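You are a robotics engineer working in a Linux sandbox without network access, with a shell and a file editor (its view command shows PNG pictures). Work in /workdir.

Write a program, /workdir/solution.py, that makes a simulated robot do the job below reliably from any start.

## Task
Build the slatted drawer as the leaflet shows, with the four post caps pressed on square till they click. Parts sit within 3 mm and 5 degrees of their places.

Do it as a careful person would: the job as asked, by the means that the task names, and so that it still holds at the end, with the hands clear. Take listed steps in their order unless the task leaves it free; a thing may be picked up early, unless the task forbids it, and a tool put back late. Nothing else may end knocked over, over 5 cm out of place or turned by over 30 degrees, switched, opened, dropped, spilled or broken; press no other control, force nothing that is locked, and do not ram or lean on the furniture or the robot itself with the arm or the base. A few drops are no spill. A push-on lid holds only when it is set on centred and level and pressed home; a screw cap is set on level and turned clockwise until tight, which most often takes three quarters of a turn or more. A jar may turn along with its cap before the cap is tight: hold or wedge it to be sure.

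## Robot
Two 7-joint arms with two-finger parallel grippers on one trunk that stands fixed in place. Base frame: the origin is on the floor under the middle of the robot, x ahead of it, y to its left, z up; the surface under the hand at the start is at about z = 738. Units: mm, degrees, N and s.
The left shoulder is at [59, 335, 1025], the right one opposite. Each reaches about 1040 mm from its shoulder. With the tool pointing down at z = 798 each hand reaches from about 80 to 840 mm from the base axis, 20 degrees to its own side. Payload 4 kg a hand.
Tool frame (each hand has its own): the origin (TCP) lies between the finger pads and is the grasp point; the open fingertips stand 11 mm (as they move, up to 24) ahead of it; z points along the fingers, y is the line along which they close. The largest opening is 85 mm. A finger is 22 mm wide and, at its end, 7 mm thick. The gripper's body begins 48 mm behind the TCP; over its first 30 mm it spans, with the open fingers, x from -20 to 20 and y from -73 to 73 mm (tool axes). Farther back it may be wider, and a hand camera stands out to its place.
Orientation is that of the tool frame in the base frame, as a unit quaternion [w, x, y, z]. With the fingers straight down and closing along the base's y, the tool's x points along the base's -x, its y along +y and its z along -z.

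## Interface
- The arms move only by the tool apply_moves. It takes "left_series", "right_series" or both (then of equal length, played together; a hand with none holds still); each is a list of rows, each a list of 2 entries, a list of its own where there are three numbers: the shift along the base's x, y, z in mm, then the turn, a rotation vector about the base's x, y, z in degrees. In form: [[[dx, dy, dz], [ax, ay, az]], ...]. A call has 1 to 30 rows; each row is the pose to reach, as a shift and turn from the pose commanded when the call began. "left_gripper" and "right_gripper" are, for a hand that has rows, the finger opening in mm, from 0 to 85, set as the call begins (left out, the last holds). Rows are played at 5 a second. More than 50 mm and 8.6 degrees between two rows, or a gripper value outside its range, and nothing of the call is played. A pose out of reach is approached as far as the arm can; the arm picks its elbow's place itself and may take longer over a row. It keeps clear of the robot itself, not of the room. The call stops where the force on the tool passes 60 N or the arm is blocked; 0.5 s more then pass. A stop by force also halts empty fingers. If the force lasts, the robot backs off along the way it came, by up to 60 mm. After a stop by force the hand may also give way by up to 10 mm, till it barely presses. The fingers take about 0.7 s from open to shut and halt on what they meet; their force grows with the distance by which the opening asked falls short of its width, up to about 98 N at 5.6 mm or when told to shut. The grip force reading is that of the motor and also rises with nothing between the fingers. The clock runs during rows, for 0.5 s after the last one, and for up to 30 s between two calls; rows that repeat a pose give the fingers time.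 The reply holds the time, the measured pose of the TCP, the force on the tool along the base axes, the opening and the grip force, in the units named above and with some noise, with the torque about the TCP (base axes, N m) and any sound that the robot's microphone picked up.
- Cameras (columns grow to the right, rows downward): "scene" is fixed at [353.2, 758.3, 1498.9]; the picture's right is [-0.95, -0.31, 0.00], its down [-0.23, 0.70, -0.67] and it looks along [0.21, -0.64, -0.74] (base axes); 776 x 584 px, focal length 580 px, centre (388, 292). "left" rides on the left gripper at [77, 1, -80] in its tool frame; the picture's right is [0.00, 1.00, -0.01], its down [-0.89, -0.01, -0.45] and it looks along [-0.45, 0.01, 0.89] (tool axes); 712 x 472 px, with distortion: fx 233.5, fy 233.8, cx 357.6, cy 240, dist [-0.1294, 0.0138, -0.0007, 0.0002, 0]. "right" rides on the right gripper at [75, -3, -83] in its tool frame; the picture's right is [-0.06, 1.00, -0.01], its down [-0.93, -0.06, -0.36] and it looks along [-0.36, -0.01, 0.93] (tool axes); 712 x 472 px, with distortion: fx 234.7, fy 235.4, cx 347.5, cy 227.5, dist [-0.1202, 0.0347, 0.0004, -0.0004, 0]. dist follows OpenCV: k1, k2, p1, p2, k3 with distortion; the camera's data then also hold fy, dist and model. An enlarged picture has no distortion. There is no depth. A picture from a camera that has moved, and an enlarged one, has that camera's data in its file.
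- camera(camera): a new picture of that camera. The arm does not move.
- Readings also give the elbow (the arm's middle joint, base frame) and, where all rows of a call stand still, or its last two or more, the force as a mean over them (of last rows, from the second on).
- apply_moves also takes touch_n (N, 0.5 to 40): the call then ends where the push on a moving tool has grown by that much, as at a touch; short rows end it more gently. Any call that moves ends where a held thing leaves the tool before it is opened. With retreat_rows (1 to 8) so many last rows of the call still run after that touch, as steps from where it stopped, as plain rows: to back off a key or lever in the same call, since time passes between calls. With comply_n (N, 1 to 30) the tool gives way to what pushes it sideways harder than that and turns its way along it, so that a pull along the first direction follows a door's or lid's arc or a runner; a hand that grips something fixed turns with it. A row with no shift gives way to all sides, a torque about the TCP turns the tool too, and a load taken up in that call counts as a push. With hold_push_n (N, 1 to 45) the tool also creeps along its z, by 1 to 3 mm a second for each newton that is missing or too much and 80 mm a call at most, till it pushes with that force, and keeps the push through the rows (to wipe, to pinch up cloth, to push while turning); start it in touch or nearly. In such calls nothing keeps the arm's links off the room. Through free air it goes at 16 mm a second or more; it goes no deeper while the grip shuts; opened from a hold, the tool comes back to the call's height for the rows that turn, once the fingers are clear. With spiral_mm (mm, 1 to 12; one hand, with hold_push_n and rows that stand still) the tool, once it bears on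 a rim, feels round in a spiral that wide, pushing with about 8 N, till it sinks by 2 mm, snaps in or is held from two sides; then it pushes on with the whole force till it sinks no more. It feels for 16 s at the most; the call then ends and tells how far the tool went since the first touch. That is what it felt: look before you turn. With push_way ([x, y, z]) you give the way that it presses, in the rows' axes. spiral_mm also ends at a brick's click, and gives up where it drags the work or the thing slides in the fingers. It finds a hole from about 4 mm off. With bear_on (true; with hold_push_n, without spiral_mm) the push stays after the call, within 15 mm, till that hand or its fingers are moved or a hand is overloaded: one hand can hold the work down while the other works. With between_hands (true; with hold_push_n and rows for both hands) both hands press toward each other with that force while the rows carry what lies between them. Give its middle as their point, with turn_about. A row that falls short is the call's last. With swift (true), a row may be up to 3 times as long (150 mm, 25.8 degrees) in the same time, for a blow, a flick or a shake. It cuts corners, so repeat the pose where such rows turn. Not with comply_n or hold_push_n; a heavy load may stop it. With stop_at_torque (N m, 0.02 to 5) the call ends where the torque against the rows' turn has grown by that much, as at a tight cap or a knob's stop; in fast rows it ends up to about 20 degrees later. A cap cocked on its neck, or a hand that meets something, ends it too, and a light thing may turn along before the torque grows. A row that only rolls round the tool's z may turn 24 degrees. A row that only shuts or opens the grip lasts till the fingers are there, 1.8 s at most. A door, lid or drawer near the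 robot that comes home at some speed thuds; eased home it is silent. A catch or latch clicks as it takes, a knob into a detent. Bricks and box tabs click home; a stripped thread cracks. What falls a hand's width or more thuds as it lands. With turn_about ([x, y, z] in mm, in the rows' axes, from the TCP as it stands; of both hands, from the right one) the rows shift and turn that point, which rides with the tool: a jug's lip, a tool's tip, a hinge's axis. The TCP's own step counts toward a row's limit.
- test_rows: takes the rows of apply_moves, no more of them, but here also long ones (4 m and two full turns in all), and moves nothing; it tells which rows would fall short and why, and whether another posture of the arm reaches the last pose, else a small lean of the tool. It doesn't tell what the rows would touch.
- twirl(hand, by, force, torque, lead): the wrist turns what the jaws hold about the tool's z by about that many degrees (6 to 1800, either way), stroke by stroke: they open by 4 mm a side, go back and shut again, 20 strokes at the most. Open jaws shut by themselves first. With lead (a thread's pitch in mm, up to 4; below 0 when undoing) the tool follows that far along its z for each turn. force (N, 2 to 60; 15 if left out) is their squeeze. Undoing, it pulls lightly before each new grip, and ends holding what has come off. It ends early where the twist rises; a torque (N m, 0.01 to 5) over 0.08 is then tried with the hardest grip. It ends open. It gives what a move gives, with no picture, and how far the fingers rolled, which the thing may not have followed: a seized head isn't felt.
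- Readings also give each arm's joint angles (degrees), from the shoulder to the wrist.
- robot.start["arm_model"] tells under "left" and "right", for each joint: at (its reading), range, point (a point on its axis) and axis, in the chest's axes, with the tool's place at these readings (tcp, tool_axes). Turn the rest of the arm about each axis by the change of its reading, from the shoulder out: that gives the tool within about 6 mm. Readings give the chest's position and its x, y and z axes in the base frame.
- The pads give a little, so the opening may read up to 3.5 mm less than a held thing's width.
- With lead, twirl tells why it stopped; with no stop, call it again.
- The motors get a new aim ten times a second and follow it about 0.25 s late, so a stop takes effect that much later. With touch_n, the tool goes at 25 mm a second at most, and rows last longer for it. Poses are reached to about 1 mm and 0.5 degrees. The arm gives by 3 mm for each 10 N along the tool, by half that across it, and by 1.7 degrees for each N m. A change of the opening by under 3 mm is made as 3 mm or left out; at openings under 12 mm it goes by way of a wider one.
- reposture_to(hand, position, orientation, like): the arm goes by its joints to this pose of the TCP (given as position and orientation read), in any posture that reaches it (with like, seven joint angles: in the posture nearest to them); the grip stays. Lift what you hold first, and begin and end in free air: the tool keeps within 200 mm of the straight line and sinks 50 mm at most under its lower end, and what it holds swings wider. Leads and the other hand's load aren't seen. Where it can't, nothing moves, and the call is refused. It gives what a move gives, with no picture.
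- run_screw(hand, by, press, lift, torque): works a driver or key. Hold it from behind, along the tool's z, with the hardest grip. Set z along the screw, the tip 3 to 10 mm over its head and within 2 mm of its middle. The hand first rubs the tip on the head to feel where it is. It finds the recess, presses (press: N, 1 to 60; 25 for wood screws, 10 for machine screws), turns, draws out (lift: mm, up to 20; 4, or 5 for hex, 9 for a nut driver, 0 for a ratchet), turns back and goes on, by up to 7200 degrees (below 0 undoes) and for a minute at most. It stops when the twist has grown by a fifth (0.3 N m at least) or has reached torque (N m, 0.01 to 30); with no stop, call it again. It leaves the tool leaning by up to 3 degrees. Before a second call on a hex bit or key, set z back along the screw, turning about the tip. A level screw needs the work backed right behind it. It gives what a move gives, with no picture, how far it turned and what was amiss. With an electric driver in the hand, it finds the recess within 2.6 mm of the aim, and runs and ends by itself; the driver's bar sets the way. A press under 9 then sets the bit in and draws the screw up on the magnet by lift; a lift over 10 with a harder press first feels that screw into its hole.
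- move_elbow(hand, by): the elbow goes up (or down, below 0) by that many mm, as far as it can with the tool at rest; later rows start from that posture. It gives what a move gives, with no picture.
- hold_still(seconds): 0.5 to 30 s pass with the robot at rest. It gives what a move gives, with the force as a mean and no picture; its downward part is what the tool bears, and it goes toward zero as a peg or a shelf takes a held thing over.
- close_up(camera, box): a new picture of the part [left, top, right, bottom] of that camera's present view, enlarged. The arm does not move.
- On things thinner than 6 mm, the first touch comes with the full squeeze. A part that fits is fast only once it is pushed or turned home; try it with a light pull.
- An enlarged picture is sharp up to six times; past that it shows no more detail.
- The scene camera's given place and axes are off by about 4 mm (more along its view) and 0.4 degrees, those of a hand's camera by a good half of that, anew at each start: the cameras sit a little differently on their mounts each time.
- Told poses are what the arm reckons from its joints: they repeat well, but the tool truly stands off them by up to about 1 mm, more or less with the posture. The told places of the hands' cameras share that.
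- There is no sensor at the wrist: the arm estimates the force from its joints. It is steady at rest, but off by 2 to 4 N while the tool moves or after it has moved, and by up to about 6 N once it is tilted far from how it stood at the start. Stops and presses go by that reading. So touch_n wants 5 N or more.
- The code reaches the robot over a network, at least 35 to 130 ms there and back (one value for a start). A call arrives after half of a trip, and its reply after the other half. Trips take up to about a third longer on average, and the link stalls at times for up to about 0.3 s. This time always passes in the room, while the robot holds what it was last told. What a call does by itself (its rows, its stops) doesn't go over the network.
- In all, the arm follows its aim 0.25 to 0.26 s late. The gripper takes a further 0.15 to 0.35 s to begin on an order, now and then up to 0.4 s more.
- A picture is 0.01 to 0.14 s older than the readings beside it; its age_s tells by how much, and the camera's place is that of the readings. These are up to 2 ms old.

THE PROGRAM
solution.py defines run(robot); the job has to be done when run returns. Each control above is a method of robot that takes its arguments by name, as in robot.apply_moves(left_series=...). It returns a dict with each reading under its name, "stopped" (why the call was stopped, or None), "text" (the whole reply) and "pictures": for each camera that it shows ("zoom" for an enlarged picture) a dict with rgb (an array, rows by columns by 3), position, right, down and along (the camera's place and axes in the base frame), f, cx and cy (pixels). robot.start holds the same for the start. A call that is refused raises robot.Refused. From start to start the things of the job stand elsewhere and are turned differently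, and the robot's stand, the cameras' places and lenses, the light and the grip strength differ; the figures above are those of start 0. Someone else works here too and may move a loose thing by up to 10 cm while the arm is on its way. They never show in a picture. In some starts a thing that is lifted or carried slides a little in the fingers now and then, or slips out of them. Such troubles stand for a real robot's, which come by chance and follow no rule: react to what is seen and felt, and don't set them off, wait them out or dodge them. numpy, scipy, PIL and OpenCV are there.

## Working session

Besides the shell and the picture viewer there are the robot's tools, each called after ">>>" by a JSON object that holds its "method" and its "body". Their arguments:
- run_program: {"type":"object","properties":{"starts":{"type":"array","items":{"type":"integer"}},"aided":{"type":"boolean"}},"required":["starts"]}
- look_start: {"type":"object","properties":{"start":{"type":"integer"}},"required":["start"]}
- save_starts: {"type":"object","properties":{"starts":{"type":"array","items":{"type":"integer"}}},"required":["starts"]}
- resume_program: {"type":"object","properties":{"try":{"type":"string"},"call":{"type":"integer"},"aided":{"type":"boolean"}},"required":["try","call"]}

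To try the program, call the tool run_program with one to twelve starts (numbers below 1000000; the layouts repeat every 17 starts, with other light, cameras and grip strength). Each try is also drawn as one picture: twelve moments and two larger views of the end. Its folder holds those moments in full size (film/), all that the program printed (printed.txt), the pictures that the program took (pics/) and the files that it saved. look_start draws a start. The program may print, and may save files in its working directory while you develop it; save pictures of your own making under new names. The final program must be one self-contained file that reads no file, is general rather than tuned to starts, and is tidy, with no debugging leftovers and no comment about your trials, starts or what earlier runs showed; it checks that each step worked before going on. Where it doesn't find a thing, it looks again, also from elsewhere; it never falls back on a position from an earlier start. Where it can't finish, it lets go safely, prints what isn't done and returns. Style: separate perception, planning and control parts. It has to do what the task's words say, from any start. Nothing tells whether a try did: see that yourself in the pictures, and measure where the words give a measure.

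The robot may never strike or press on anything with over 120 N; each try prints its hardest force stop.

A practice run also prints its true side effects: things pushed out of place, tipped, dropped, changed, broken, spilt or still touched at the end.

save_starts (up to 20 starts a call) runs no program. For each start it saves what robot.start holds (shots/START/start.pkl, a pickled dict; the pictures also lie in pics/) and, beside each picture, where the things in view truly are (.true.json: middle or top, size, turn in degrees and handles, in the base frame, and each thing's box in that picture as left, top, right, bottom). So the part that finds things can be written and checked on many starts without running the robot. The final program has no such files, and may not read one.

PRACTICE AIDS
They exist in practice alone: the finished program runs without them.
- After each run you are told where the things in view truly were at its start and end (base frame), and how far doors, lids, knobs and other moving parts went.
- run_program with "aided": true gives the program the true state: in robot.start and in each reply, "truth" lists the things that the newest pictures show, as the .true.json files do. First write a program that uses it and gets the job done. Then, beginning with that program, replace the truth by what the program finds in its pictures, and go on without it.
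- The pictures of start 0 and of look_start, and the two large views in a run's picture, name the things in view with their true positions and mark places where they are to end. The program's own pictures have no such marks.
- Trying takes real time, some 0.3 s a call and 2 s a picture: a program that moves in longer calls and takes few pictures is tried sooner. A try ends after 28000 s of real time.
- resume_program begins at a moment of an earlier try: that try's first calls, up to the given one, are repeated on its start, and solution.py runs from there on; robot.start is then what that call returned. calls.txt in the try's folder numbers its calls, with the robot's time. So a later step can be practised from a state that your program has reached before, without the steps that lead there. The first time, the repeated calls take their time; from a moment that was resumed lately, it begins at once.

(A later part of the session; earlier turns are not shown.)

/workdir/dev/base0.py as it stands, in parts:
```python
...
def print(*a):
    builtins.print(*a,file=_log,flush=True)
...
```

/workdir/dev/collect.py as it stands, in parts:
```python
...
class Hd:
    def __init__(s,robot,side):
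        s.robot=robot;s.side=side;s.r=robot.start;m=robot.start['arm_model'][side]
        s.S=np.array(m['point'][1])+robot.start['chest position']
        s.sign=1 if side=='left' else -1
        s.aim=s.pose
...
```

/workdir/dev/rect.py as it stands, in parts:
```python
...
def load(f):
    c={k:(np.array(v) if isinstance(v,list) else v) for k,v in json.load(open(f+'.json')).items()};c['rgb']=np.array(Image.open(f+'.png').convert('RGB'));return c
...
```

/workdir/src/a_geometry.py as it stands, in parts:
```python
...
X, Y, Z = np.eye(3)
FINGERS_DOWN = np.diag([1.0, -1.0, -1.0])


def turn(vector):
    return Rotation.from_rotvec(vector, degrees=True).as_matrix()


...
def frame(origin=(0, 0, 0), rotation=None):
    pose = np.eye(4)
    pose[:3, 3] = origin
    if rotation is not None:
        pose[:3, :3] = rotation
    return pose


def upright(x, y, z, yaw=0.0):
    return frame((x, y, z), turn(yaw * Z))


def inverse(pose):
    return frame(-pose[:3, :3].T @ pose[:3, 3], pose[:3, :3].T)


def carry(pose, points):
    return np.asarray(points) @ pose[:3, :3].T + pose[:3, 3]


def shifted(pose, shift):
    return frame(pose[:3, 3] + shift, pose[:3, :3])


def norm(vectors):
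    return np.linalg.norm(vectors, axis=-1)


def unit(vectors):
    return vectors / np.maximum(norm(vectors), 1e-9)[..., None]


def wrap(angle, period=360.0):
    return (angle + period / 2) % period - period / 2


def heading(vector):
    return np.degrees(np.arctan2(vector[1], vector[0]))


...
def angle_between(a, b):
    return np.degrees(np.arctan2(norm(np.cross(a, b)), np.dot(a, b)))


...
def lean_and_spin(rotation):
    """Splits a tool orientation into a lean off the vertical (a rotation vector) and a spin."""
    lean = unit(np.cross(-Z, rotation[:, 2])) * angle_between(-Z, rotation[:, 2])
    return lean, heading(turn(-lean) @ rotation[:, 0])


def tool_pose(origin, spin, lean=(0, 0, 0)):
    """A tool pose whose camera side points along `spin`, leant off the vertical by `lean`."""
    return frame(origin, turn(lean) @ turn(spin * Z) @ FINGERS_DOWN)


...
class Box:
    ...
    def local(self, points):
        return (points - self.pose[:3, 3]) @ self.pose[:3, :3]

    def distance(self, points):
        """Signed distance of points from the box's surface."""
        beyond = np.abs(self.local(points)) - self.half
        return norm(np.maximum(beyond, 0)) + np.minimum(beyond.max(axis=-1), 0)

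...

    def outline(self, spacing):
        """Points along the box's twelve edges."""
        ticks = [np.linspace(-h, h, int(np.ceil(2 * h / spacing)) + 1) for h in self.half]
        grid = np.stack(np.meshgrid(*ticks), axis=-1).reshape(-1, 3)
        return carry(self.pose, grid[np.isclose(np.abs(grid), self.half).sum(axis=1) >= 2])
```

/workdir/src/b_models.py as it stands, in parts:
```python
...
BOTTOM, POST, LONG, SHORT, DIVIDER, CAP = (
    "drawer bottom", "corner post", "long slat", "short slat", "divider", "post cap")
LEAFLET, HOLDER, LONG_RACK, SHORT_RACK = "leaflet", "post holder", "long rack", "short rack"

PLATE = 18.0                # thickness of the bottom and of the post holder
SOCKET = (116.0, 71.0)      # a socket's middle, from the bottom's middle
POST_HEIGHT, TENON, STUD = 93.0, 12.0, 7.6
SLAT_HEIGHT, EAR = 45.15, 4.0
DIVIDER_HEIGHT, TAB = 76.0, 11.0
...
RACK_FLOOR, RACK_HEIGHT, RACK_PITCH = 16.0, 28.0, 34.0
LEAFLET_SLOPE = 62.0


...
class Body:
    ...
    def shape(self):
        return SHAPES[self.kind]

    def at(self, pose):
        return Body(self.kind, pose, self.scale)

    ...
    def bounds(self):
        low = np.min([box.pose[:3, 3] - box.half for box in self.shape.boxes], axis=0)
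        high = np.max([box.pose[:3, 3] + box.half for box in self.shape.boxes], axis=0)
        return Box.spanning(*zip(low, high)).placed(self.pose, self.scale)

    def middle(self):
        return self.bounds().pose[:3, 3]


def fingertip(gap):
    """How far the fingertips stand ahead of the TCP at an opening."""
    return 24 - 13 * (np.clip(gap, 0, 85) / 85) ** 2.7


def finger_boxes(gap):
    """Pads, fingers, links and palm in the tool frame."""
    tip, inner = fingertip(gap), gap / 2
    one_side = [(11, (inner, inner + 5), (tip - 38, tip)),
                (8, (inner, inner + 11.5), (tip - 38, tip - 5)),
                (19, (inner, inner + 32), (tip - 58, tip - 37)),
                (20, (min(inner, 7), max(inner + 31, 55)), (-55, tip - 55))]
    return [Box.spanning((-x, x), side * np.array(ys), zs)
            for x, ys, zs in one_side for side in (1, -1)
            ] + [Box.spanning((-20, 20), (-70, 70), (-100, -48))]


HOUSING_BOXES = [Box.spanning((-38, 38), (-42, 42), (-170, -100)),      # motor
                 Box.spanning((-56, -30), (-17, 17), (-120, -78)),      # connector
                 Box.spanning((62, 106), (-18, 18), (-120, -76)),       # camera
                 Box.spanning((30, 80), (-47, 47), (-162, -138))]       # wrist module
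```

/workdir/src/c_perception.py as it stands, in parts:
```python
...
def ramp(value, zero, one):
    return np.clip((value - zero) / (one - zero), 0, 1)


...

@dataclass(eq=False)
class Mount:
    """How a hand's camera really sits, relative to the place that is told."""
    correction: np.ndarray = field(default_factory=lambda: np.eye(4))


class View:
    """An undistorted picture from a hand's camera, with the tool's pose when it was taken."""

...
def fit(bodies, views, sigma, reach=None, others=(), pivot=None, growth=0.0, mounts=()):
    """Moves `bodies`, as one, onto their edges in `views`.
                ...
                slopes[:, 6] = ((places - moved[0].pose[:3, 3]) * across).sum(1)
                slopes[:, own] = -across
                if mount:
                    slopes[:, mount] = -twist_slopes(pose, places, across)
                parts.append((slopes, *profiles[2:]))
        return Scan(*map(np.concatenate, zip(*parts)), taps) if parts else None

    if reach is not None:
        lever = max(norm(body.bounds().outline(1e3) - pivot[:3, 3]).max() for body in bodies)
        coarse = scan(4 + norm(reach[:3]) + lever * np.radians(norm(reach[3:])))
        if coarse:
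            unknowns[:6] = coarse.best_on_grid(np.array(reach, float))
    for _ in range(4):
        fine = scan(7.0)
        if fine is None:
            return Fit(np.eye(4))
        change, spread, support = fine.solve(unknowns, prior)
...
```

View /workdir/dev/sheet_a.jpg

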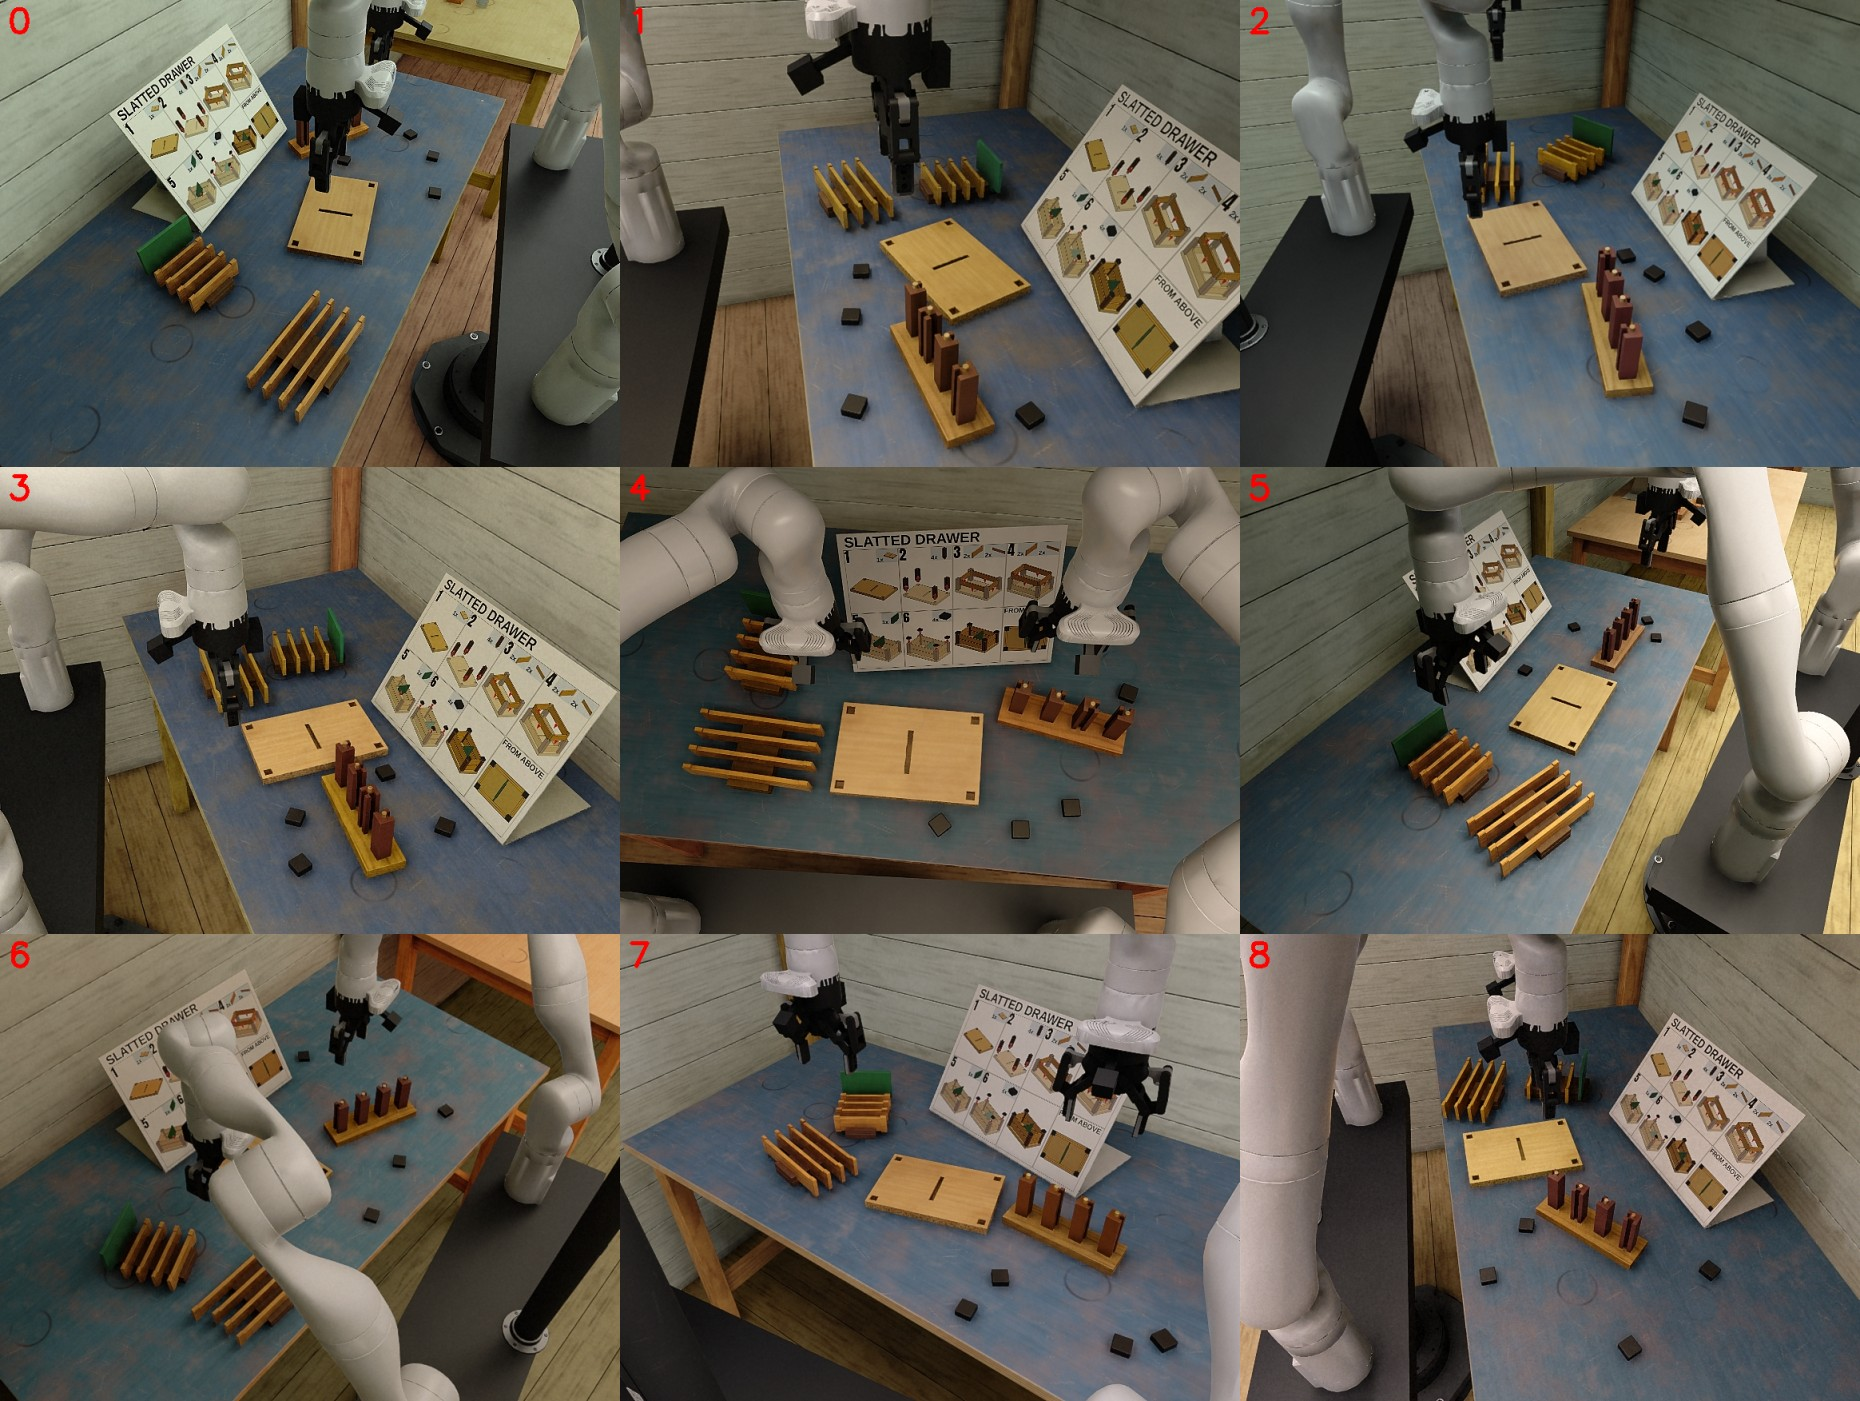

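```bash
cd /workdir && python3 -c "
import pickle,numpy as np
for i in range(0,35,2):
    d=pickle.load(open(f'shots/{i}/start.pkl','rb'))
    print(i,*[(p['rgb'].shape[:2],p['f'],p.get('model'),np.round(p.get('dist'),2).tolist()[:2], len(p.get('dist'))) for p in (d['pictures']['left'],d['pictures']['right'])], np.round(d['left_position']),np.round(d['right_position']))
print(d['pictures']['left'].keys())
d=pickle.load(open('runs/006_start0/data.pkl','rb'));p=d['survey'][0]['pic'];print({k:(v if k!='rgb' else v.shape) for k,v in p.items()})
"; cat runs/006_start11/log.txt | cut -c1-170 | head -40; ls runs/005_start12; grep -i -E "stop|touch|sound" runs/005_start12/*.txt | cut -c1-260 | head -12
```

```text
0 ((472, 712), 233.5, 'radial', [-0.13, 0.01], 5) ((472, 712), 234.7, 'radial', [-0.12, 0.03], 5) [ 497.  220. 1040.] [ 506. -197.  981.]
2 ((472, 712), 245.9, 'radial', [-0.1, 0.04], 5) ((472, 712), 217.1, 'radial', [-0.11, 0.02], 5) [ 405.  479. 1086.] [373.  52. 979.]
4 ((472, 712), 201.5, 'radial', [-0.06, 0.02], 5) ((472, 712), 212.0, 'radial', [-0.13, 0.02], 5) [ 454.   70. 1028.] [ 464. -283. 1076.]
6 ((472, 712), 201.7, 'radial', [-0.09, 0.02], 5) ((472, 712), 162.9, 'radial', [-0.06, 0.01], 5) [ 524.  144. 1011.] [ 481. -253. 1026.]
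8 ((472, 712), 226.6, 'radial', [-0.13, 0.03], 5) ((472, 712), 195.4, 'radial', [-0.09, 0.02], 5) [496. 221. 993.] [ 450.  -91. 1052.]
10 ((472, 712), 203.8, 'radial', [-0.11, 0.02], 5) ((472, 712), 218.9, 'radial', [-0.09, 0.02], 5) [ 423.  182. 1082.] [ 433. -154. 1050.]
12 ((472, 712), 218.7, 'radial', [-0.1, 0.02], 5) ((472, 712), 235.6, 'radial', [-0.09, 0.03], 5) [ 468.  277. 1087.] [ 447. -108. 1081.]
14 ((472, 712), 233.2, 'radial', [-0.12, 0.03], 5) ((472, 712), 219.6, 'radial', [-0.12, 0.02], 5) [ 477.  261. 1030.] [ 437. -142. 1070.]
16 ((472, 712), 225.4, 'radial', [-0.13, 0.02], 5) ((472, 712), 216.2, 'radial', [-0.08, 0.02], 5) [ 480.  254. 1030.] [ 429. -165. 1076.]
18 ((472, 712), 178.8, 'radial', [-0.06, 0.01], 5) ((472, 712), 218.4, 'radial', [-0.11, 0.03], 5) [ 505.  371. 1077.] [ 537.  -84. 1013.]
20 ((472, 712), 217.2, 'radial', [-0.12, 0.02], 5) ((472, 712), 176.6, 'radial', [-0.07, 0.01], 5) [ 429.  165. 1059.] [ 487. -241. 1075.]
22 ((472, 712), 232.3, 'radial', [-0.09, 0.03], 5) ((472, 712), 247.8, 'radial', [-0.07, 0.04], 5) [540. 370. 999.] [ 375.  -26. 1005.]
24 ((472, 712), 207.3, 'radial', [-0.1, 0.02], 5) ((472, 712), 205.3, 'radial', [-0.11, 0.02], 5) [ 501.  210. 1023.] [ 503. -204.  993.]
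26 ((472, 712), 227.7, 'radial', [-0.12, 0.03], 5) ((472, 712), 189.9, 'radial', [-0.08, 0.01], 5) [ 497.  220. 1037.] [ 526. -139.  982.]
28 ((472, 712), 231.0, 'radial', [-0.1, 0.03], 5) ((472, 712), 224.6, 'radial', [-0.09, 0.03], 5) [485. 515. 989.] [ 373.   51. 1057.]
30 ((472, 712), 225.9, 'radial', [-0.08, 0.03], 5) ((472, 712), 233.9, 'radial', [-0.13, 0.03], 5) [ 479.  258. 1070.] [ 494. -227. 1004.]
32 ((472, 712), 242.9, 'radial', [-0.11, 0.04], 5) ((472, 712), 236.7, 'radial', [-0.08, 0.03], 5) [537.  79. 989.] [ 471. -272. 1022.]
34 ((472, 712), 243.8, 'radial', [-0.1, 0.04], 5) ((472, 712), 214.9, 'radial', [-0.12, 0.02], 5) [502. 210. 998.] [ 435. -149. 1083.]
dict_keys(['position', 'right', 'down', 'along', 'f', 'cx', 'cy', 'fy', 'dist', 'model', 'age_s', 'rgb'])
{'position': array([ 419.8,  221.8, 1110. ]), 'right': array([-0.9999,  0.0029,  0.0127]), 'down': array([0.0083, 0.893 , 0.45  ]), 'along': array([-0.0101,  0.45  , -0.8929]), 'f': 196.4, 'cx': 358.9, 'cy': 287.9, 'age_s': 0.022, 'rgb': (475, 712, 3)}
left 8.7 [ 420.  520. 1030.    0.   -0.    0.  -90.] [0.5 0.2] [-24.  15.   5.  92.  -1.  73. 119.] None []
right 12.2 [ 420. -520. 1030.    0.   -0.    0.   90.] [0.4 0.2] [ -1.  16.  36.  94. -10.  74. 129.] None []
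  elbow 13.0 [0.6 0.2] [ -1.  16.  36.  94. -10.  74. 128.] ['right hand out of reach, approached as far as the arm can: row 1']
left 14.8 [ 420.  300. 1030.    0.   -0.    0.  -90.] [0.5 0.2] [ -2.   9.  -7. 100.   1.  71.  84.] None []
left 17.1 [ 440.   30. 1030.    0.   -0.    0.  -90.] [0.5 0.2] [ 29.  26. -14.  77.   6.  78.  47.] None []
left 23.3 [ 600.  130. 1050.    0.   -0.    0.   90.] [0.9 0. ] [  32.   40.   28.   51.  -17.   93. -100.] None []
left 25.4 [ 640.  430. 1050.    0.   -0.    0.   90.] [0.7 0. ] [  1.  42.  28.  47. -18.  94. -71.] None []
left 27.4 [ 420.  520. 1030.    0.   -0.    0.   90.] [0.7 0.1] [ -4.  16.  32.  93.  -8.  74. -53.] None []
left 29.8 [535. 277. 957.  -1. -10.   0. 123.] [0.2 0.2] [  29.   22.   31.  100.  -16.   52. -115.] None []
left 34.2 [535. 277. 957.  -4. -35.   0.  -7.] [0.6 0.2] [  3.  11.  -3. 125.   2.   8.  -1.] None []
left 38.6 [ 535.  277.  957.   -1.  -10.    0. -137.] [0.4 0.3] [-22.  26. -40.  98.  22.  53. 111.] None []
  elbow 39.7 [0.1 0.3] [-16.  24. -30.  98.  16.  52. 116.] ['left hand out of reach, approached as far as the arm can: row 1']
left 41.9 [535. 277. 957.  23. -18.   0. -97.] [0.3 0.4] [ 17.  23. -10. 103.  41.  54.  47.] None []
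left 44.1 [ 420.  520. 1030.    0.   -0.    0.  -90.] [0.9 0.2] [-32.  15.  -6.  92.   1.  73. 117.] None []
right 45.9 [ 420. -300. 1030.    0.   -0.    0.   90.] [0.6 0.2] [ 27.   9.  26. 101.  -4.  71.  90.] None []
right 48.2 [ 440.  -30. 1030.    0.   -0.    0.   90.] [0.5 0.2] [49. 25. 17. 78. -7. 78. 58.] None []
right 54.4 [ 600. -130. 1050.    0.   -0.    0.  -90.] [0.8 0.1] [ 42.  44.  56.  52. -36.  98. -91.] None []
  elbow 56.1 [0.6 0.1] [ 33.  40.  31.  51. -19.  93. -99.] ['right hand out of reach, approached as far as the arm can: row 1']
right 59.0 [ 640. -430. 1050.    0.   -0.    0.  -90.] [0.7 0.1] [  2.  42.  30.  47. -20.  95. -70.] None []
right 61.7 [ 420. -520. 1030.    0.   -0.    0.  -90.] [0.3 0.1] [ -2.  16.  34.  94.  -9.  74. -52.] None []
right 66.2 [508. 241. 957.   8.  -6.   0. -78.] [0.5 0.3] [  55.   59.   14.   28.  -13.   84. -126.] None []
right 70.6 [535. 277. 957.  28. -21.   0.  52.] [0.3 0.3] [ 47.  46. -11.  65.  13.  35.  -8.] None []
right 75.0 [508. 241. 957.   8.  -6.   0. 182.] [0.5 0.3] [ 45.  62. -36.  27.  32.  86. 122.] None []
  elbow 76.8 [0.8 0.3] [ 50.  59.  -6.  28.   5.  83. 129.] ['right hand out of reach, approached as far as the arm can: row 1']
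right 79.0 [520. 257. 957.  -3. -29.   0. 142.] [0.4 0.3] [66. 60. 12. 32. 17. 77. 80.] None []
right 83.5 [ 420. -520. 1030.    0.   -0.    0.   90.] [0.2 0.2] [ -2.  16.  34.  94.  -9.  74. 128.] None []
calls.txt
film
film.png
log.txt
pics
printed.txt
solution.py
runs/005_start12/log.txt:+5z touch [403.4, -249.6, 875.8] [-0.001, 0.905, 0.425, -0.001] [-0.4, -0.2, -3.5]
runs/005_start12/log.txt:+5z touch [402.9, -250.3, 880.5] [0.0, 0.906, 0.424, -0.001] [0.4, 0.0, -3.5]
runs/005_start12/log.txt:+5z touch [402.5, -250.4, 885.3] [0.0, 0.906, 0.424, -0.001] [0.2, -0.5, -2.3]
runs/005_start12/log.txt:+5z touch [403.2, -250.9, 890.6] [0.0, 0.906, 0.424, -0.001] [-0.2, 0.4, -1.9]
runs/005_start12/log.txt:+5z touch [403.1, -250.0, 895.3] [0.0, 0.905, 0.425, -0.001] [0.0, 0.1, -2.4]
runs/005_start12/log.txt:+5z touch [402.7, -250.1, 900.2] [0.0, 0.906, 0.424, -0.001] [0.2, -0.2, -2.7]
runs/005_start12/log.txt:back t 54.5 [531.3, -188.9, 839.7] err [-0.7  0.1  3.7] [-0.09 -0.07 -0.  ] F [-0.3, 0.7, 0.3] gap 25.1 47.3 J [ -1  41 -29  93  24  51  43] stopped in row 9 (right hand): the force on the tool changed by as much as was asked; the comm
runs/005_start12/log.txt:stopped in row 9 (right hand): the force on the tool changed by as much as was asked; the commanded pose now lies on the row's line, as far along as the tool got
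runs/005_start12/log.txt:table t 65.0 [403.0, -69.3, 761.8] err [ 0.  -0.3 11.8] [0. 0. 0.] F [-0.1, 0.7, -0.6] gap 50.0 0.1 J [ 16  46 -31 109  39  37  52] stopped in row 12 (right hand): the force on the tool changed by as much as was asked; the commanded po
runs/005_start12/log.txt:down t 83.5 [403.0, -69.5, 767.6] err [ 0.  -0.5  7.6] [-0.  -0.  -0.1] F [1.5, 0.6, -0.6] gap 29.2 46.5 J [  9  50 -44 108  49  44  43] stopped in row 8 (right hand): the force on the tool changed by as much as was asked; the commande
```

```bash
cd /workdir && cut -c1-330 runs/005_start12/log.txt | grep -v "^+5\|^hold" | tail -32; tail -40 runs/005_start12/solution.py | cut -c1-220
```

```text
back t 54.5 [531.3, -188.9, 839.7] err [-0.7  0.1  3.7] [-0.09 -0.07 -0.  ] F [-0.3, 0.7, 0.3] gap 25.1 47.3 J [ -1  41 -29  93  24  51  43] stopped in row 9 (right hand): the force on the tool changed by as much as was asked; the commanded pose now lies on the row's line, as far along as the tool got 
t: 54.5
left_position: [450.0, 349.5, 1050.0]
left_orientation: [0.001, -0.001, 1.0, 0.001]
left_ft_force: [0.4, 0.9, 0.2]
left_moment: [-0.12, 0.08, 0.06]
left_finger_gap: 85.3
left_grasp_force: 0.2
left_joint angles: [124.3, -48.6, 74.7, 94.1, 47.2, 98.6, 132.2]
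left_elbow: [244.0, 581.9, 1308.0]
right_position: [531.3, -188.9, 839.7]
right_orientation: [0.001, 0.767, 0.642, 0.002]
right_ft_force: [-0.3, 0.7, 0.3]
right_moment: [-0.24, -0.03, 0.06]
right_finger_gap: 25.1
right_grasp_force: 47.3
right_joint angles: [-1.2, 41.3, -28.7, 93.4, 24.0, 51.3, 43.2]
right_elbow: [335.0, -341.9, 1342.8]
right joints allow a turn about the tool's z of: [290.0, -160.0]
chest position: [0.1, -0.1, 1024.9]
chest axes: [[1.0, 0.0, 0.0], [0.0, 1.0, 0.0], [0.0, 0.0, 1.0]]
stopped in row 9 (right hand): the force on the tool changed by as much as was asked; the commanded pose now lies on the row's line, as far along as the tool got
table t 65.0 [403.0, -69.3, 761.8] err [ 0.  -0.3 11.8] [0. 0. 0.] F [-0.1, 0.7, -0.6] gap 50.0 0.1 J [ 16  46 -31 109  39  37  52] stopped in row 12 (right hand): the force on the tool changed by as much as was asked; the commanded pose now lies on the row's line, as far along as the tool got 
cap t 67.7 [403.4, -68.4, 767.5] err [0.4 0.6 0.5] [-0.01 -0.26 -0.  ] F [2.0, -1.2, 1.4] gap 29.2 46.8 J [ 16  45 -32 109  38  37  52] None 
 t 76.2 [298.6, -400.8, 980.7] err [-1.4 -0.8  0.7] [-0.18  0.3  -0.21] F [-1.7, -1.2, -4.1] gap 29.2 47.1 J [  3  44 -21 102  31 109   5] None 
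down t 83.5 [403.0, -69.5, 767.6] err [ 0.  -0.5  7.6] [-0.  -0.  -0.1] F [1.5, 0.6, -0.6] gap 29.2 46.5 J [  9  50 -44 108  49  44  43] stopped in row 8 (right hand): the force on the tool changed by as much as was asked; the commanded pose now lies on the row's line, as far along as the tool got 
div t 107.7 [739.9, 383.7, 838.3] err [ 0.  -0.1  0.2] [0. 0. 0.] F [1.1, 0.6, 0.7] gap 7.6 46.5 J [160 -70 128  41  48  84  64] None 
pull t 109.5 [730.6, 381.1, 838.5] err [0.7 0.1 0.2] [-0.07 -0.09  0.  ] F [1.6, -0.2, 0.6] gap 7.6 46.6 J [158 -68 127  45  48  82  62] None 
[('short slat', [604.0, 346.0, 774.0]), ('short slat', [636.0, 355.0, 774.0]), ('short slat', [668.0, 363.0, 774.0]), ('short slat', [700.0, 372.0, 774.0])]
[('short slat', [604.0, 346.0, 774.0]), ('short slat', [636.0, 355.0, 774.0]), ('short slat', [668.0, 363.0, 774.0]), ('short slat', [700.0, 372.0, 774.0])]
up t 113.5 [740.3, 383.8, 878.6] err [0.4 0.1 0.3] [-0.07 -0.09  0.  ] F [0.1, 0.3, -0.9] gap 7.6 47.4 J [161 -68 126  36  48  89  65] None 
 t 119.7 [392.6, 31.1, 953.3] err [12.6 31.1  3.3] [-0.03 -0.11 -4.55] F [0.5, 0.5, -0.1] gap 7.6 47.0 J [175 -52  93  96  52  84 -54] None 
    for k in('right','down','along'):c[k]=D[:3,:3]@c[k]
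    return robot.close_up(camera=h.side,box=box_for(c,P,r))
def run(robot):
    L=H(robot,'left');R=H(robot,'right')
    L.go([450,350,1050])
    R.go([400,-250,900],down(230));R.show();shot(robot,None,[400,-250,1000],210)
    R.go([400,-250,900],down(140));R.show();shot(robot,None,[400,-250,1000],210)
    R.go([400,-250,900],down(50),grip=22);R.show();shot(robot,None,[400,-250,980],170)
    for i in range(4):
        r=R.call([[[0,0,0],[0,0,0]]]);print('zero',r['right_position'],r['right_orientation'])
    for i in range(3):
        r=robot.hold_still(seconds=0.5);print('hold',r['right_position'],r['right_orientation'],r['right_ft_force'])
    for i in range(6):
        r=R.call([[[0.5,0,0],[0,0,0]]]);print('+.5x',r['right_position'],r['right_orientation'])
    for i in range(6):
        r=R.call([[[0,0,-5],[0,0,0]]]);print('-5z',r['right_position'],r['right_orientation'],r['right_ft_force'])
    for i in range(6):
        r=R.call([[[0,0,5],[0,0,0]]],touch_n=8);print('+5z touch',r['right_position'],r['right_orientation'],r['right_ft_force'])
    # post
    R.go([532,-189,920],down(80),grip=50);shot(robot,R,[532,-189,830],50)
    R.go([532,-189,840],down(80),touch_n=8);R.show()
    R.go([532,-189,840],grip=0,hold=3);R.show('grip');shot(robot,R,[532,-189,800],80)
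    R.go([532,-189,880],touch_n=30);R.show('lift');shot(robot,R,[532,-189,840],80)
    R.go([532,-189,980]);R.go([300,-400,980],down(45));R.show();shot(robot,None,[300,-400,940],90);shot(robot,None,[300,-400,895],30)
    R.go([532,-189,980],down(80));R.go([532,-189,862]);R.go([532,-189,862],down(80));R.show()
    R.go([532,-189,836],step=3,touch_n=8);R.show('back');print(R.r['text'])
    R.go(R.T[:3,3],grip=50,hold=3);R.go([532,-189,950])
    # cap
    R.go([403,-69,950],down(124));R.go([403,-69,800]);shot(robot,R,[403,-69,750],40);R.go([403,-69,750],touch_n=6,step=4);R.show('table')
    R.go([403,-69,767]);R.go([403,-69,767],grip=0,hold=3);R.show('cap');R.go([403,-69,950]);shot(robot,R,[403,-69,931],40)
    R.go([300,-400,980],down(45));R.go([300,-400,980],down(45,-70));R.show();shot(robot,None,R.T[:3,3]+20*R.T[:3,2],40)
    R.go([403,-69,950],down(124));R.go([403,-69,790]);R.go([403,-69,760],touch_n=6,step=4);R.show('down');R.go(R.T[:3,3],grip=50,hold=3);R.go([403,-69,950]);R.go([400,-400,1050],grip=0)
    L.go([448,116,950],down(265));L.go([448,176,830]);shot(robot,L,[448,116,758],60)
    L.go([343,193+60,830]);shot(robot,L,[343,193,758],30)
    L.go([343,193-60,830]);shot(robot,L,[343,193,758],30)
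    L.go([448,116,950]);L.go([740,383,920],down(285),grip=24);L.go([740,383,838],touch_n=8);L.go(L.T[:3,3],grip=0,hold=3);L.show('div')
    p=L.T[:3,3]
    L.go(p+[-10,-2.7,0],touch_n=10,step=2);L.show('pull');print([(t['name'],t['centre']) for t in L.r['truth'] if 'short' in t['name']]);print([(t['name'],t['centre']) for t in robot.camera(camera='scene')['truth'] if 's
    L.go(p,step=2);L.go(p+[0,0,40],touch_n=30);L.show('up');L.go(p+[0,0,100]);L.go([500,300,980]);L.go([380,0,950],down(330));L.show();shot(robot,None,[380,0,910],90)
    shot(robot,L,[400,-12,910],90)
```

```bash
cd /workdir && ls runs/006_start0/pics | head -8; du -sh runs/006_start0/*; df -h . | tail -1; head -5 runs/006_start0/calls.txt; python3 -c "
import pickle,numpy as np,glob
from PIL import Image
d=pickle.load(open('runs/006_start0/data.pkl','rb'));p=d['survey'][0]['pic']
f=sorted(glob.glob('runs/006_start0/pics/*zoom*g'))[0];print(f,np.abs(np.array(Image.open(f).convert('RGB')).astype(int)-p['rgb']).max())
import scipy,cv2,sys;print(scipy.__version__,cv2.__version__,np.__version__,sys.version)"
```

```text
000_left.json
000_left.png
000_right.json
000_right.png
000_scene.json
000_scene.png
005_zoom.json
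005_zoom.png
4.0K	runs/006_start0/calls.txt
18M	runs/006_start0/data.pkl
3.3M	runs/006_start0/film
1.5M	runs/006_start0/film.png
4.0K	runs/006_start0/log.txt
9.8M	runs/006_start0/pics
0	runs/006_start0/printed.txt
8.0K	runs/006_start0/solution.py
/dev/vda        252G  1.8G   80G   3% /
1 3.4 s apply_moves
2 6.8 s apply_moves
3 8.7 s apply_moves
4 8.8 s close_up
5 11.1 s apply_moves
runs/006_start0/pics/005_zoom.png 0
1.16.1 4.12.0 2.3.5 3.13.15 (main, Aug  5 2026, 12:25:43) [GCC 15.3.0]
```

```bash
cd /workdir && python3 -c "
import pickle,numpy as np
def ray(i,u,v):
    p=pickle.load(open(f'shots/{i}/start.pkl','rb'))['pictures']['scene']
    d=p['along']+p['right']*(u-p['cx'])/p['f']+p['down']*(v-p['cy'])/p['f'];return p['position'],d
k=776/620
for z in (700,738,770,800):
  o=[]
  for i,u,v in((0,640,156),(0,603,583),(1,(712-620)*k,205*k),(2,(1412-1240)*k,194*k),(3,100*k,(670-467)*k),(4,(700-620)*k,(880-467)*k)):
    c,d=ray(i,u,v);o.append(np.round(c+d*(z-c[2])/d[2])[:2])
  print(z,*o)
"
```

```text
700 [ 147. -533.] [162. 459.] [119. 554.] [141. 522.] [160. 468.] [126. 319.]
738 [ 157. -472.] [171. 474.] [135. 487.] [157. 459.] [168. 412.] [124. 304.]
770 [ 165. -420.] [178. 486.] [148. 430.] [172. 405.] [175. 364.] [122. 292.]
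800 [ 173. -372.] [186. 497.] [161. 376.] [185. 355.] [181. 319.] [120. 280.]
```

```bash
cd /workdir && python3 - <<'EOF'
import re
p='src/b_models.py';s=open(p).read()
s=s.replace('''@dataclass(eq=False)
class Body:
    kind: str
    pose: np.ndarray
    scale: float
''','''@dataclass(eq=False)
class Body:
    """A thing at a pose; `base` is the body that it stands in, if any."""
    kind: str
    pose: np.ndarray
    scale: float
    base: "Body" = None
''')
s=s.replace('''    def middle(self):
        return self.bounds().pose[:3, 3]
''','''    def middle(self):
        return self.bounds().pose[:3, 3]

    def foot(self):
        return self.bounds().corners()[:, 2].min()

    def top(self):
        return self.bounds().corners()[:, 2].max()


@dataclass(eq=False)
class Spot:
    """A place for a part, in the frame of `base`; the last `depth` mm of the way are a fit."""
    kind: str
    base: Body
    local: np.ndarray
    depth: float

    @property
    def pose(self):
        if self.base is None:
            return self.local
        return self.base.pose @ frame(self.local[:3, 3] * self.base.scale, self.local[:3, :3])

    def turns(self, step):
        return [Spot(self.kind, self.base, self.local @ upright(0, 0, 0, yaw), self.depth)
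                for yaw in np.arange(0, 360, step)]


def building_steps(bottom):
    """The leaflet's steps, each a list of the seats that it fills."""
    x, y = SOCKET
    corners = [(-x, -y, 0), (x, -y, 90), (x, y, 180), (-x, y, 270)]
    sides = [(LONG, 0, -y, 0), (LONG, 0, y, 0), (SHORT, -x, 0, 90), (SHORT, x, 0, 90)]
    return [[Spot(POST, bottom, upright(x, y, 0, yaw), TENON) for x, y, yaw in corners],
            *([Spot(kind, bottom, upright(x, y, z, yaw), POST_HEIGHT - z) for kind, x, y, yaw in sides]
              for z in (0, SLAT_HEIGHT)),
            [Spot(DIVIDER, bottom, upright(0, 0, 0, 90), 2 * SLAT_HEIGHT + TAB)],
            [Spot(CAP, bottom, upright(x, y, POST_HEIGHT), STUD) for x, y, _ in corners]]


def slots_of(fixture, kind):
    """The places in the holder or in a rack where a part can stand."""
    if fixture.kind == HOLDER:
        return [Spot(kind, fixture, upright(HOLDER_PITCH * (i - 1.5), 0, PLATE), TENON) for i in range(4)]
    count = 4 if fixture.kind == LONG_RACK else 5
    level = RACK_FLOOR + (TAB if kind == DIVIDER else -EAR)
    return [Spot(kind, fixture, upright(0, RACK_PITCH * (i - (count - 1) / 2), level),
                 RACK_HEIGHT - RACK_FLOOR) for i in range(count)]
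''')
s=s.replace("LEAFLET_SLOPE = 62.0\n","HOLDER_PITCH = 58.0\nLEAFLET_SLOPE = 62.0\n")
s=s.replace('''
PLATE = 18.0 ''','''KIT = {POST: 4, DIVIDER: 1, LONG: 4, SHORT: 4, CAP: 4}
FIXTURE_FOR = {POST: HOLDER, LONG: LONG_RACK, SHORT: SHORT_RACK, DIVIDER: SHORT_RACK}

PLATE = 18.0 ''')
open(p,'w').write(s)
p='src/a_geometry.py';s=open(p).read()
s=s.replace('''    def outline(self, spacing):''','''    def corners(self):
        return carry(self.pose, CORNER_SIGNS * self.half)

    def outline(self, spacing):''')
s=s.replace("FINGERS_DOWN = np.diag([1.0, -1.0, -1.0])\n","FINGERS_DOWN = np.diag([1.0, -1.0, -1.0])\nCORNER_SIGNS = np.array(list(itertools.product((-1, 1), repeat=3)))\n")
s=s.replace('''def norm(vectors):''','''def raised(pose, height):
    return shifted(pose, height * Z)


def norm(vectors):''')
open(p,'w').write(s)
p='src/c_perception.py';s=open(p).read()
s=s.replace(".outline(1e3)",".corners()")
open(p,'w').write(s)
EOF
cat > src/e_planning.py <<'EOF'


# ======================================================================================
# Planning
# ======================================================================================

ROW_SHIFT, ROW_TURN = 42.0, 7.8     # the longest row in free air
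HOVER = 16.0                        # a carried part waits this far over its opening
LOOK = 22.0                         # the fingertips wait this far over a part


class Arm:
    """What one arm can reach, judged in its elbow-up posture."""
    UPPER, FORE, HAND = 420.8, 314.4, 309.5
    FAR, NEAR, ZENITH = 724.0, 275.0, 370.0

    def __init__(self, side, start):
        self.sign = 1 if side == "left" else -1
        self.shoulder = np.add(start["arm_model"][side]["point"][1], start["chest position"])

    def wrist(self, pose):
        return pose[:3, 3] - self.HAND * pose[:3, 2] - self.shoulder

    def posture(self, pose):
        """The seven joint angles."""
        wrist, upper, fore = self.wrist(pose), self.UPPER, self.FORE
        span = np.clip(norm(wrist), upper - fore + 1, upper + fore - 1)
        rise = np.degrees(np.arccos((upper ** 2 + span ** 2 - fore ** 2) / (2 * upper * span)))
        bend = np.degrees(np.arccos((span ** 2 - upper ** 2 - fore ** 2) / (2 * upper * fore)))
        pitch = angle_between(Z, wrist) - rise
        rest = turn(-(pitch + bend) * Y) @ turn(-heading(wrist) * Z) @ pose[:3, :3]
        return np.array([-self.sign * heading(wrist), pitch, 0, bend, self.sign * heading(rest[:, 2]),
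                         angle_between(Z, rest[:, 2]), -self.sign * heading(rest[2])])

    def span(self, height):
        """How near and how far from the shoulder's axis the wrist may be at a height.

        The near limit also keeps the upper arm off the vertical, where the shoulder would flip.
        """
        far, near, zenith = (np.sqrt(max(radius ** 2 - rise ** 2, 0)) for radius, rise in (
            (self.FAR, height), (self.NEAR, height), (self.ZENITH, height - self.UPPER)))
        return max(near, zenith), far

    def clamp(self, pose):
        """The nearest pose at the same height that is in reach."""
        wrist = self.wrist(pose)
        out = wrist * (X + Y)
        return shifted(pose, unit(out) * np.clip(norm(out), *self.span(wrist[2])) - out)

    def strain(self, pose):
        """A cost that grows toward the arm's limits and is infinite beyond them."""
        wrist = self.wrist(pose)
        near, far = self.span(wrist[2])
        slack = min(norm(wrist[:2]) - near, far - norm(wrist[:2]))
        if slack < 0:
            return np.inf
        swivel, bend, roll = np.abs(self.posture(pose)[4:])
        if swivel > 110 or not 15 < bend < 111 or roll > 152:
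            return np.inf
        return 2 * ramp(slack, 25, 0) + 2 * ramp(roll, 110, 152) + 2 * ramp(bend, 30, 15)

    def poses_between(self, start, goal, roll):
        """Closely spaced poses that keep the last joint, now at `roll`, within its range."""
        def coordinates(pose, roll):
            lean, spin = lean_and_spin(pose[:3, :3])
            near = heading(self.wrist(pose)) - self.sign * roll
            return np.array([*pose[:3, 3], *lean, near + wrap(spin - near)])

        a, b = coordinates(start, roll), coordinates(goal, self.posture(goal)[6])
        count = int(max(norm(b[:3] - a[:3]) / 30, norm(b[3:] - a[3:]) / 8)) + 2
        return [tool_pose(c[:3], c[6], c[3:6]) for c in np.linspace(a, b, count)]


class Solid:
    """Boxes, with points along their edges, for measuring clearances."""

    def __init__(self, boxes):
        self.boxes = boxes
        self.points = np.vstack([box.outline(np.clip(box.half.min() / 2, 4, 12)) for box in boxes])

    @staticmethod
    def hand(gap, held=None):
        """A hand and what it holds, in the tool frame."""
        return Solid(finger_boxes(gap) + HOUSING_BOXES + (held.boxes() if held else []))

    def clearance(self, other, pose, enough=30.0):
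        """The least distance, up to `enough`, to `other` placed at `pose`."""
        for boxes, points in ((self.boxes, carry(pose, other.points)),
                              (other.boxes, carry(inverse(pose), self.points))):
            for box in boxes:
                near = points[norm(points - box.pose[:3, 3]) < norm(box.half) + max(enough, 0)]
                enough = box.distance(near).min(initial=enough)
        return enough


def room_of(bodies):
    return Solid([box for body in bodies
                  for box in (body.boxes() if body.kind in (POST, LONG, SHORT) else [body.bounds()])])


def plan_route(arm, start, goal, roll, hull, room, floor):
    """Poses up, across and down again, with `hull` above `floor` and clear of `room`."""
    across = arm.poses_between(start, goal, roll)
    arch = np.sin(np.linspace(0, np.pi, len(across)))
    routes = []
    for rise, pull in ((0, 0), (40, 0), (0, 90), (40, 160), (90, 60), (150, 0), (150, 120)):
        lifts = [max(0, floor + rise - carry(pose, hull.points)[:, 2].min()) for pose in across]
        route = [raised(start, lift) for lift in np.arange(25, lifts[0] - 10, 25)]
        route += [shifted(pose, lift * Z - pull * bow * X) for pose, lift, bow in zip(across, lifts, arch)]
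        route += [raised(goal, lift) for lift in np.arange(25, lifts[-1] - 10, 25)[::-1]]
        route = [arm.clamp(pose) for pose in route]
        wanted = min(room.clearance(hull, pose, 25.0) for pose in (start, goal)) if room else 0
        spare = min(room.clearance(hull, pose) for pose in route) - wanted if room else 0
        routes.append((spare, route + [goal]))
        if spare > -1:
            break
    return max(routes, key=lambda pair: pair[0])[1]


@dataclass
class Grip:
    """A way to hold a part: the tool's pose in the part's frame."""
    pose: np.ndarray
    width: float
    opening: float
    cost: float


GRIP_FLOOR = {POST: 68.0, LONG: 21.0, SHORT: 21.0, DIVIDER: 54.0, CAP: 2.5}
GRIP_WIDTH = {POST: 26.0, LONG: 8.0, SHORT: 8.0, DIVIDER: 8.0, CAP: 30.0}
GRIP_OFFSETS = {LONG: (35, 0, 65, -35), SHORT: (0, 22, -22), DIVIDER: (0, 22, -22)}
PAD = 11.0      # half a finger's width


def grips_on(part):
    """Grips from above, tilted about the line along which the fingers close."""
    width, own = GRIP_WIDTH[part.kind] * part.scale, Solid(part.at(np.eye(4)).boxes())
    housing = Solid(HOUSING_BOXES + finger_boxes(width)[-1:])
    spins = (0, 180) if part.kind in GRIP_OFFSETS else (0, 90, 180, 270)
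    grips = []
    for spin, tilt, (rank, offset) in itertools.product(
            spins, (0, 10, -10, 20, -20, 30, -30, 40, -40), enumerate(GRIP_OFFSETS.get(part.kind, (0,)))):
        lean = turn(tilt * Y)
        level = GRIP_FLOOR[part.kind] * part.scale + PAD * np.abs(lean[2]).sum()
        pose = (upright(0, 0, level, spin) @ frame(offset * part.scale * X, lean @ FINGERS_DOWN)
                @ frame((PAD - fingertip(width)) * Z))
        if own.clearance(housing, pose) > 5:
            grips.append(Grip(pose, width, width + (14 if width < 15 else 18), rank + (tilt / 12) ** 2))
    return grips


@dataclass
class Transfer:
    hand: object
    part: Body
    grip: Grip
    spot: Spot
    cost: float
    final: bool


class Planner:
    """Chooses hands, grips and, where no grip serves at both ends, a place to regrip."""
    REGRIP_COST = 8.0

    def __init__(self, scene, hands, kind):
        self.scene, self.hands = scene, hands
        self.model = Body(kind, np.eye(4), scene.scale)
        self.grips = grips_on(self.model)
        self.hull = Solid.hand(self.grips[0].opening)
        self.shut = Solid(finger_boxes(self.grips[0].width))
        self.known = {}

    def costs(self, pose, lift, part=None):
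        """For each hand and grip, the cost of holding a part at `pose` and `lift` higher."""
        key = (pose.tobytes(), part)
        if key not in self.known:
            room = room_of([body for body in self.scene.bodies
                            if body is not part and body.bounds().distance(pose[:3, 3]) < 330])
            costs = np.array([[grip.cost + max(hand.arm.strain(raised(pose @ grip.pose, up))
                                               for up in (0, lift))
                               for grip in self.grips] for hand in self.hands])
            for k in np.flatnonzero(np.isfinite(costs).any(axis=0)):
                tool = pose @ self.grips[k].pose
                clear = min(room.clearance(self.hull, tool), room.clearance(self.shut, tool))
                low = carry(tool, self.hull.points)[:, 2].min() - self.scene.table
                costs[:, k] += 12 / clear if clear > 2 and low > 0.5 else np.inf
            self.known[key] = costs
        return self.known[key]

    def pick_costs(self, part):
        return self.costs(part.pose, 55, part)

    def put_costs(self, spot, part=None):
        return self.costs(spot.pose, max(spot.depth * self.scene.scale + HOVER, 45), part)

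    def transfer(self, part, spot, final, rest=0.0):
        costs = self.pick_costs(part) + self.put_costs(spot, None if final else part) + rest
        hand, grip = np.unravel_index(np.argmin(costs), costs.shape)
        return Transfer(self.hands[hand], part, self.grips[grip], spot, costs.min(), final)

    def first_transfer(self, parts, seat):
        """The first transfer on the cheapest way of any of `parts` to `seat`."""
        goals = seat.turns(self.model.shape.symmetry)
        ways = [self.transfer(part, goal, True) for part in parts for goal in goals]
        if min(way.cost for way in ways) > 2 * self.REGRIP_COST:
            ends = np.min([self.put_costs(goal) for goal in goals], axis=0)
            for stop in self.scene.stopovers(seat):
                onward = (self.put_costs(stop) + ends).min() + self.REGRIP_COST
                if np.isfinite(onward):
                    ways += [self.transfer(part, stop, False, onward) for part in parts]
        return min(ways, key=lambda way: way.cost)
EOF
sed -i 's|Box.spanning((30, 80), (-47, 47), (-162, -138))\]       # wrist module|Box.spanning((30, 80), (-47, 47), (-162, -138)),       # wrist module\n                 Box.spanning((-55, 55), (-55, 55), (-360, -170))]      # wrist|' src/b_models.py; tail -7 src/b_models.py
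```

```text
HOUSING_BOXES = [Box.spanning((-38, 38), (-42, 42), (-170, -100)),      # motor
                 Box.spanning((-56, -30), (-17, 17), (-120, -78)),      # connector
                 Box.spanning((62, 106), (-18, 18), (-120, -76)),       # camera
                 Box.spanning((30, 80), (-47, 47), (-162, -138)),       # wrist module
                 Box.spanning((-55, 55), (-55, 55), (-360, -170))]      # wrist
```

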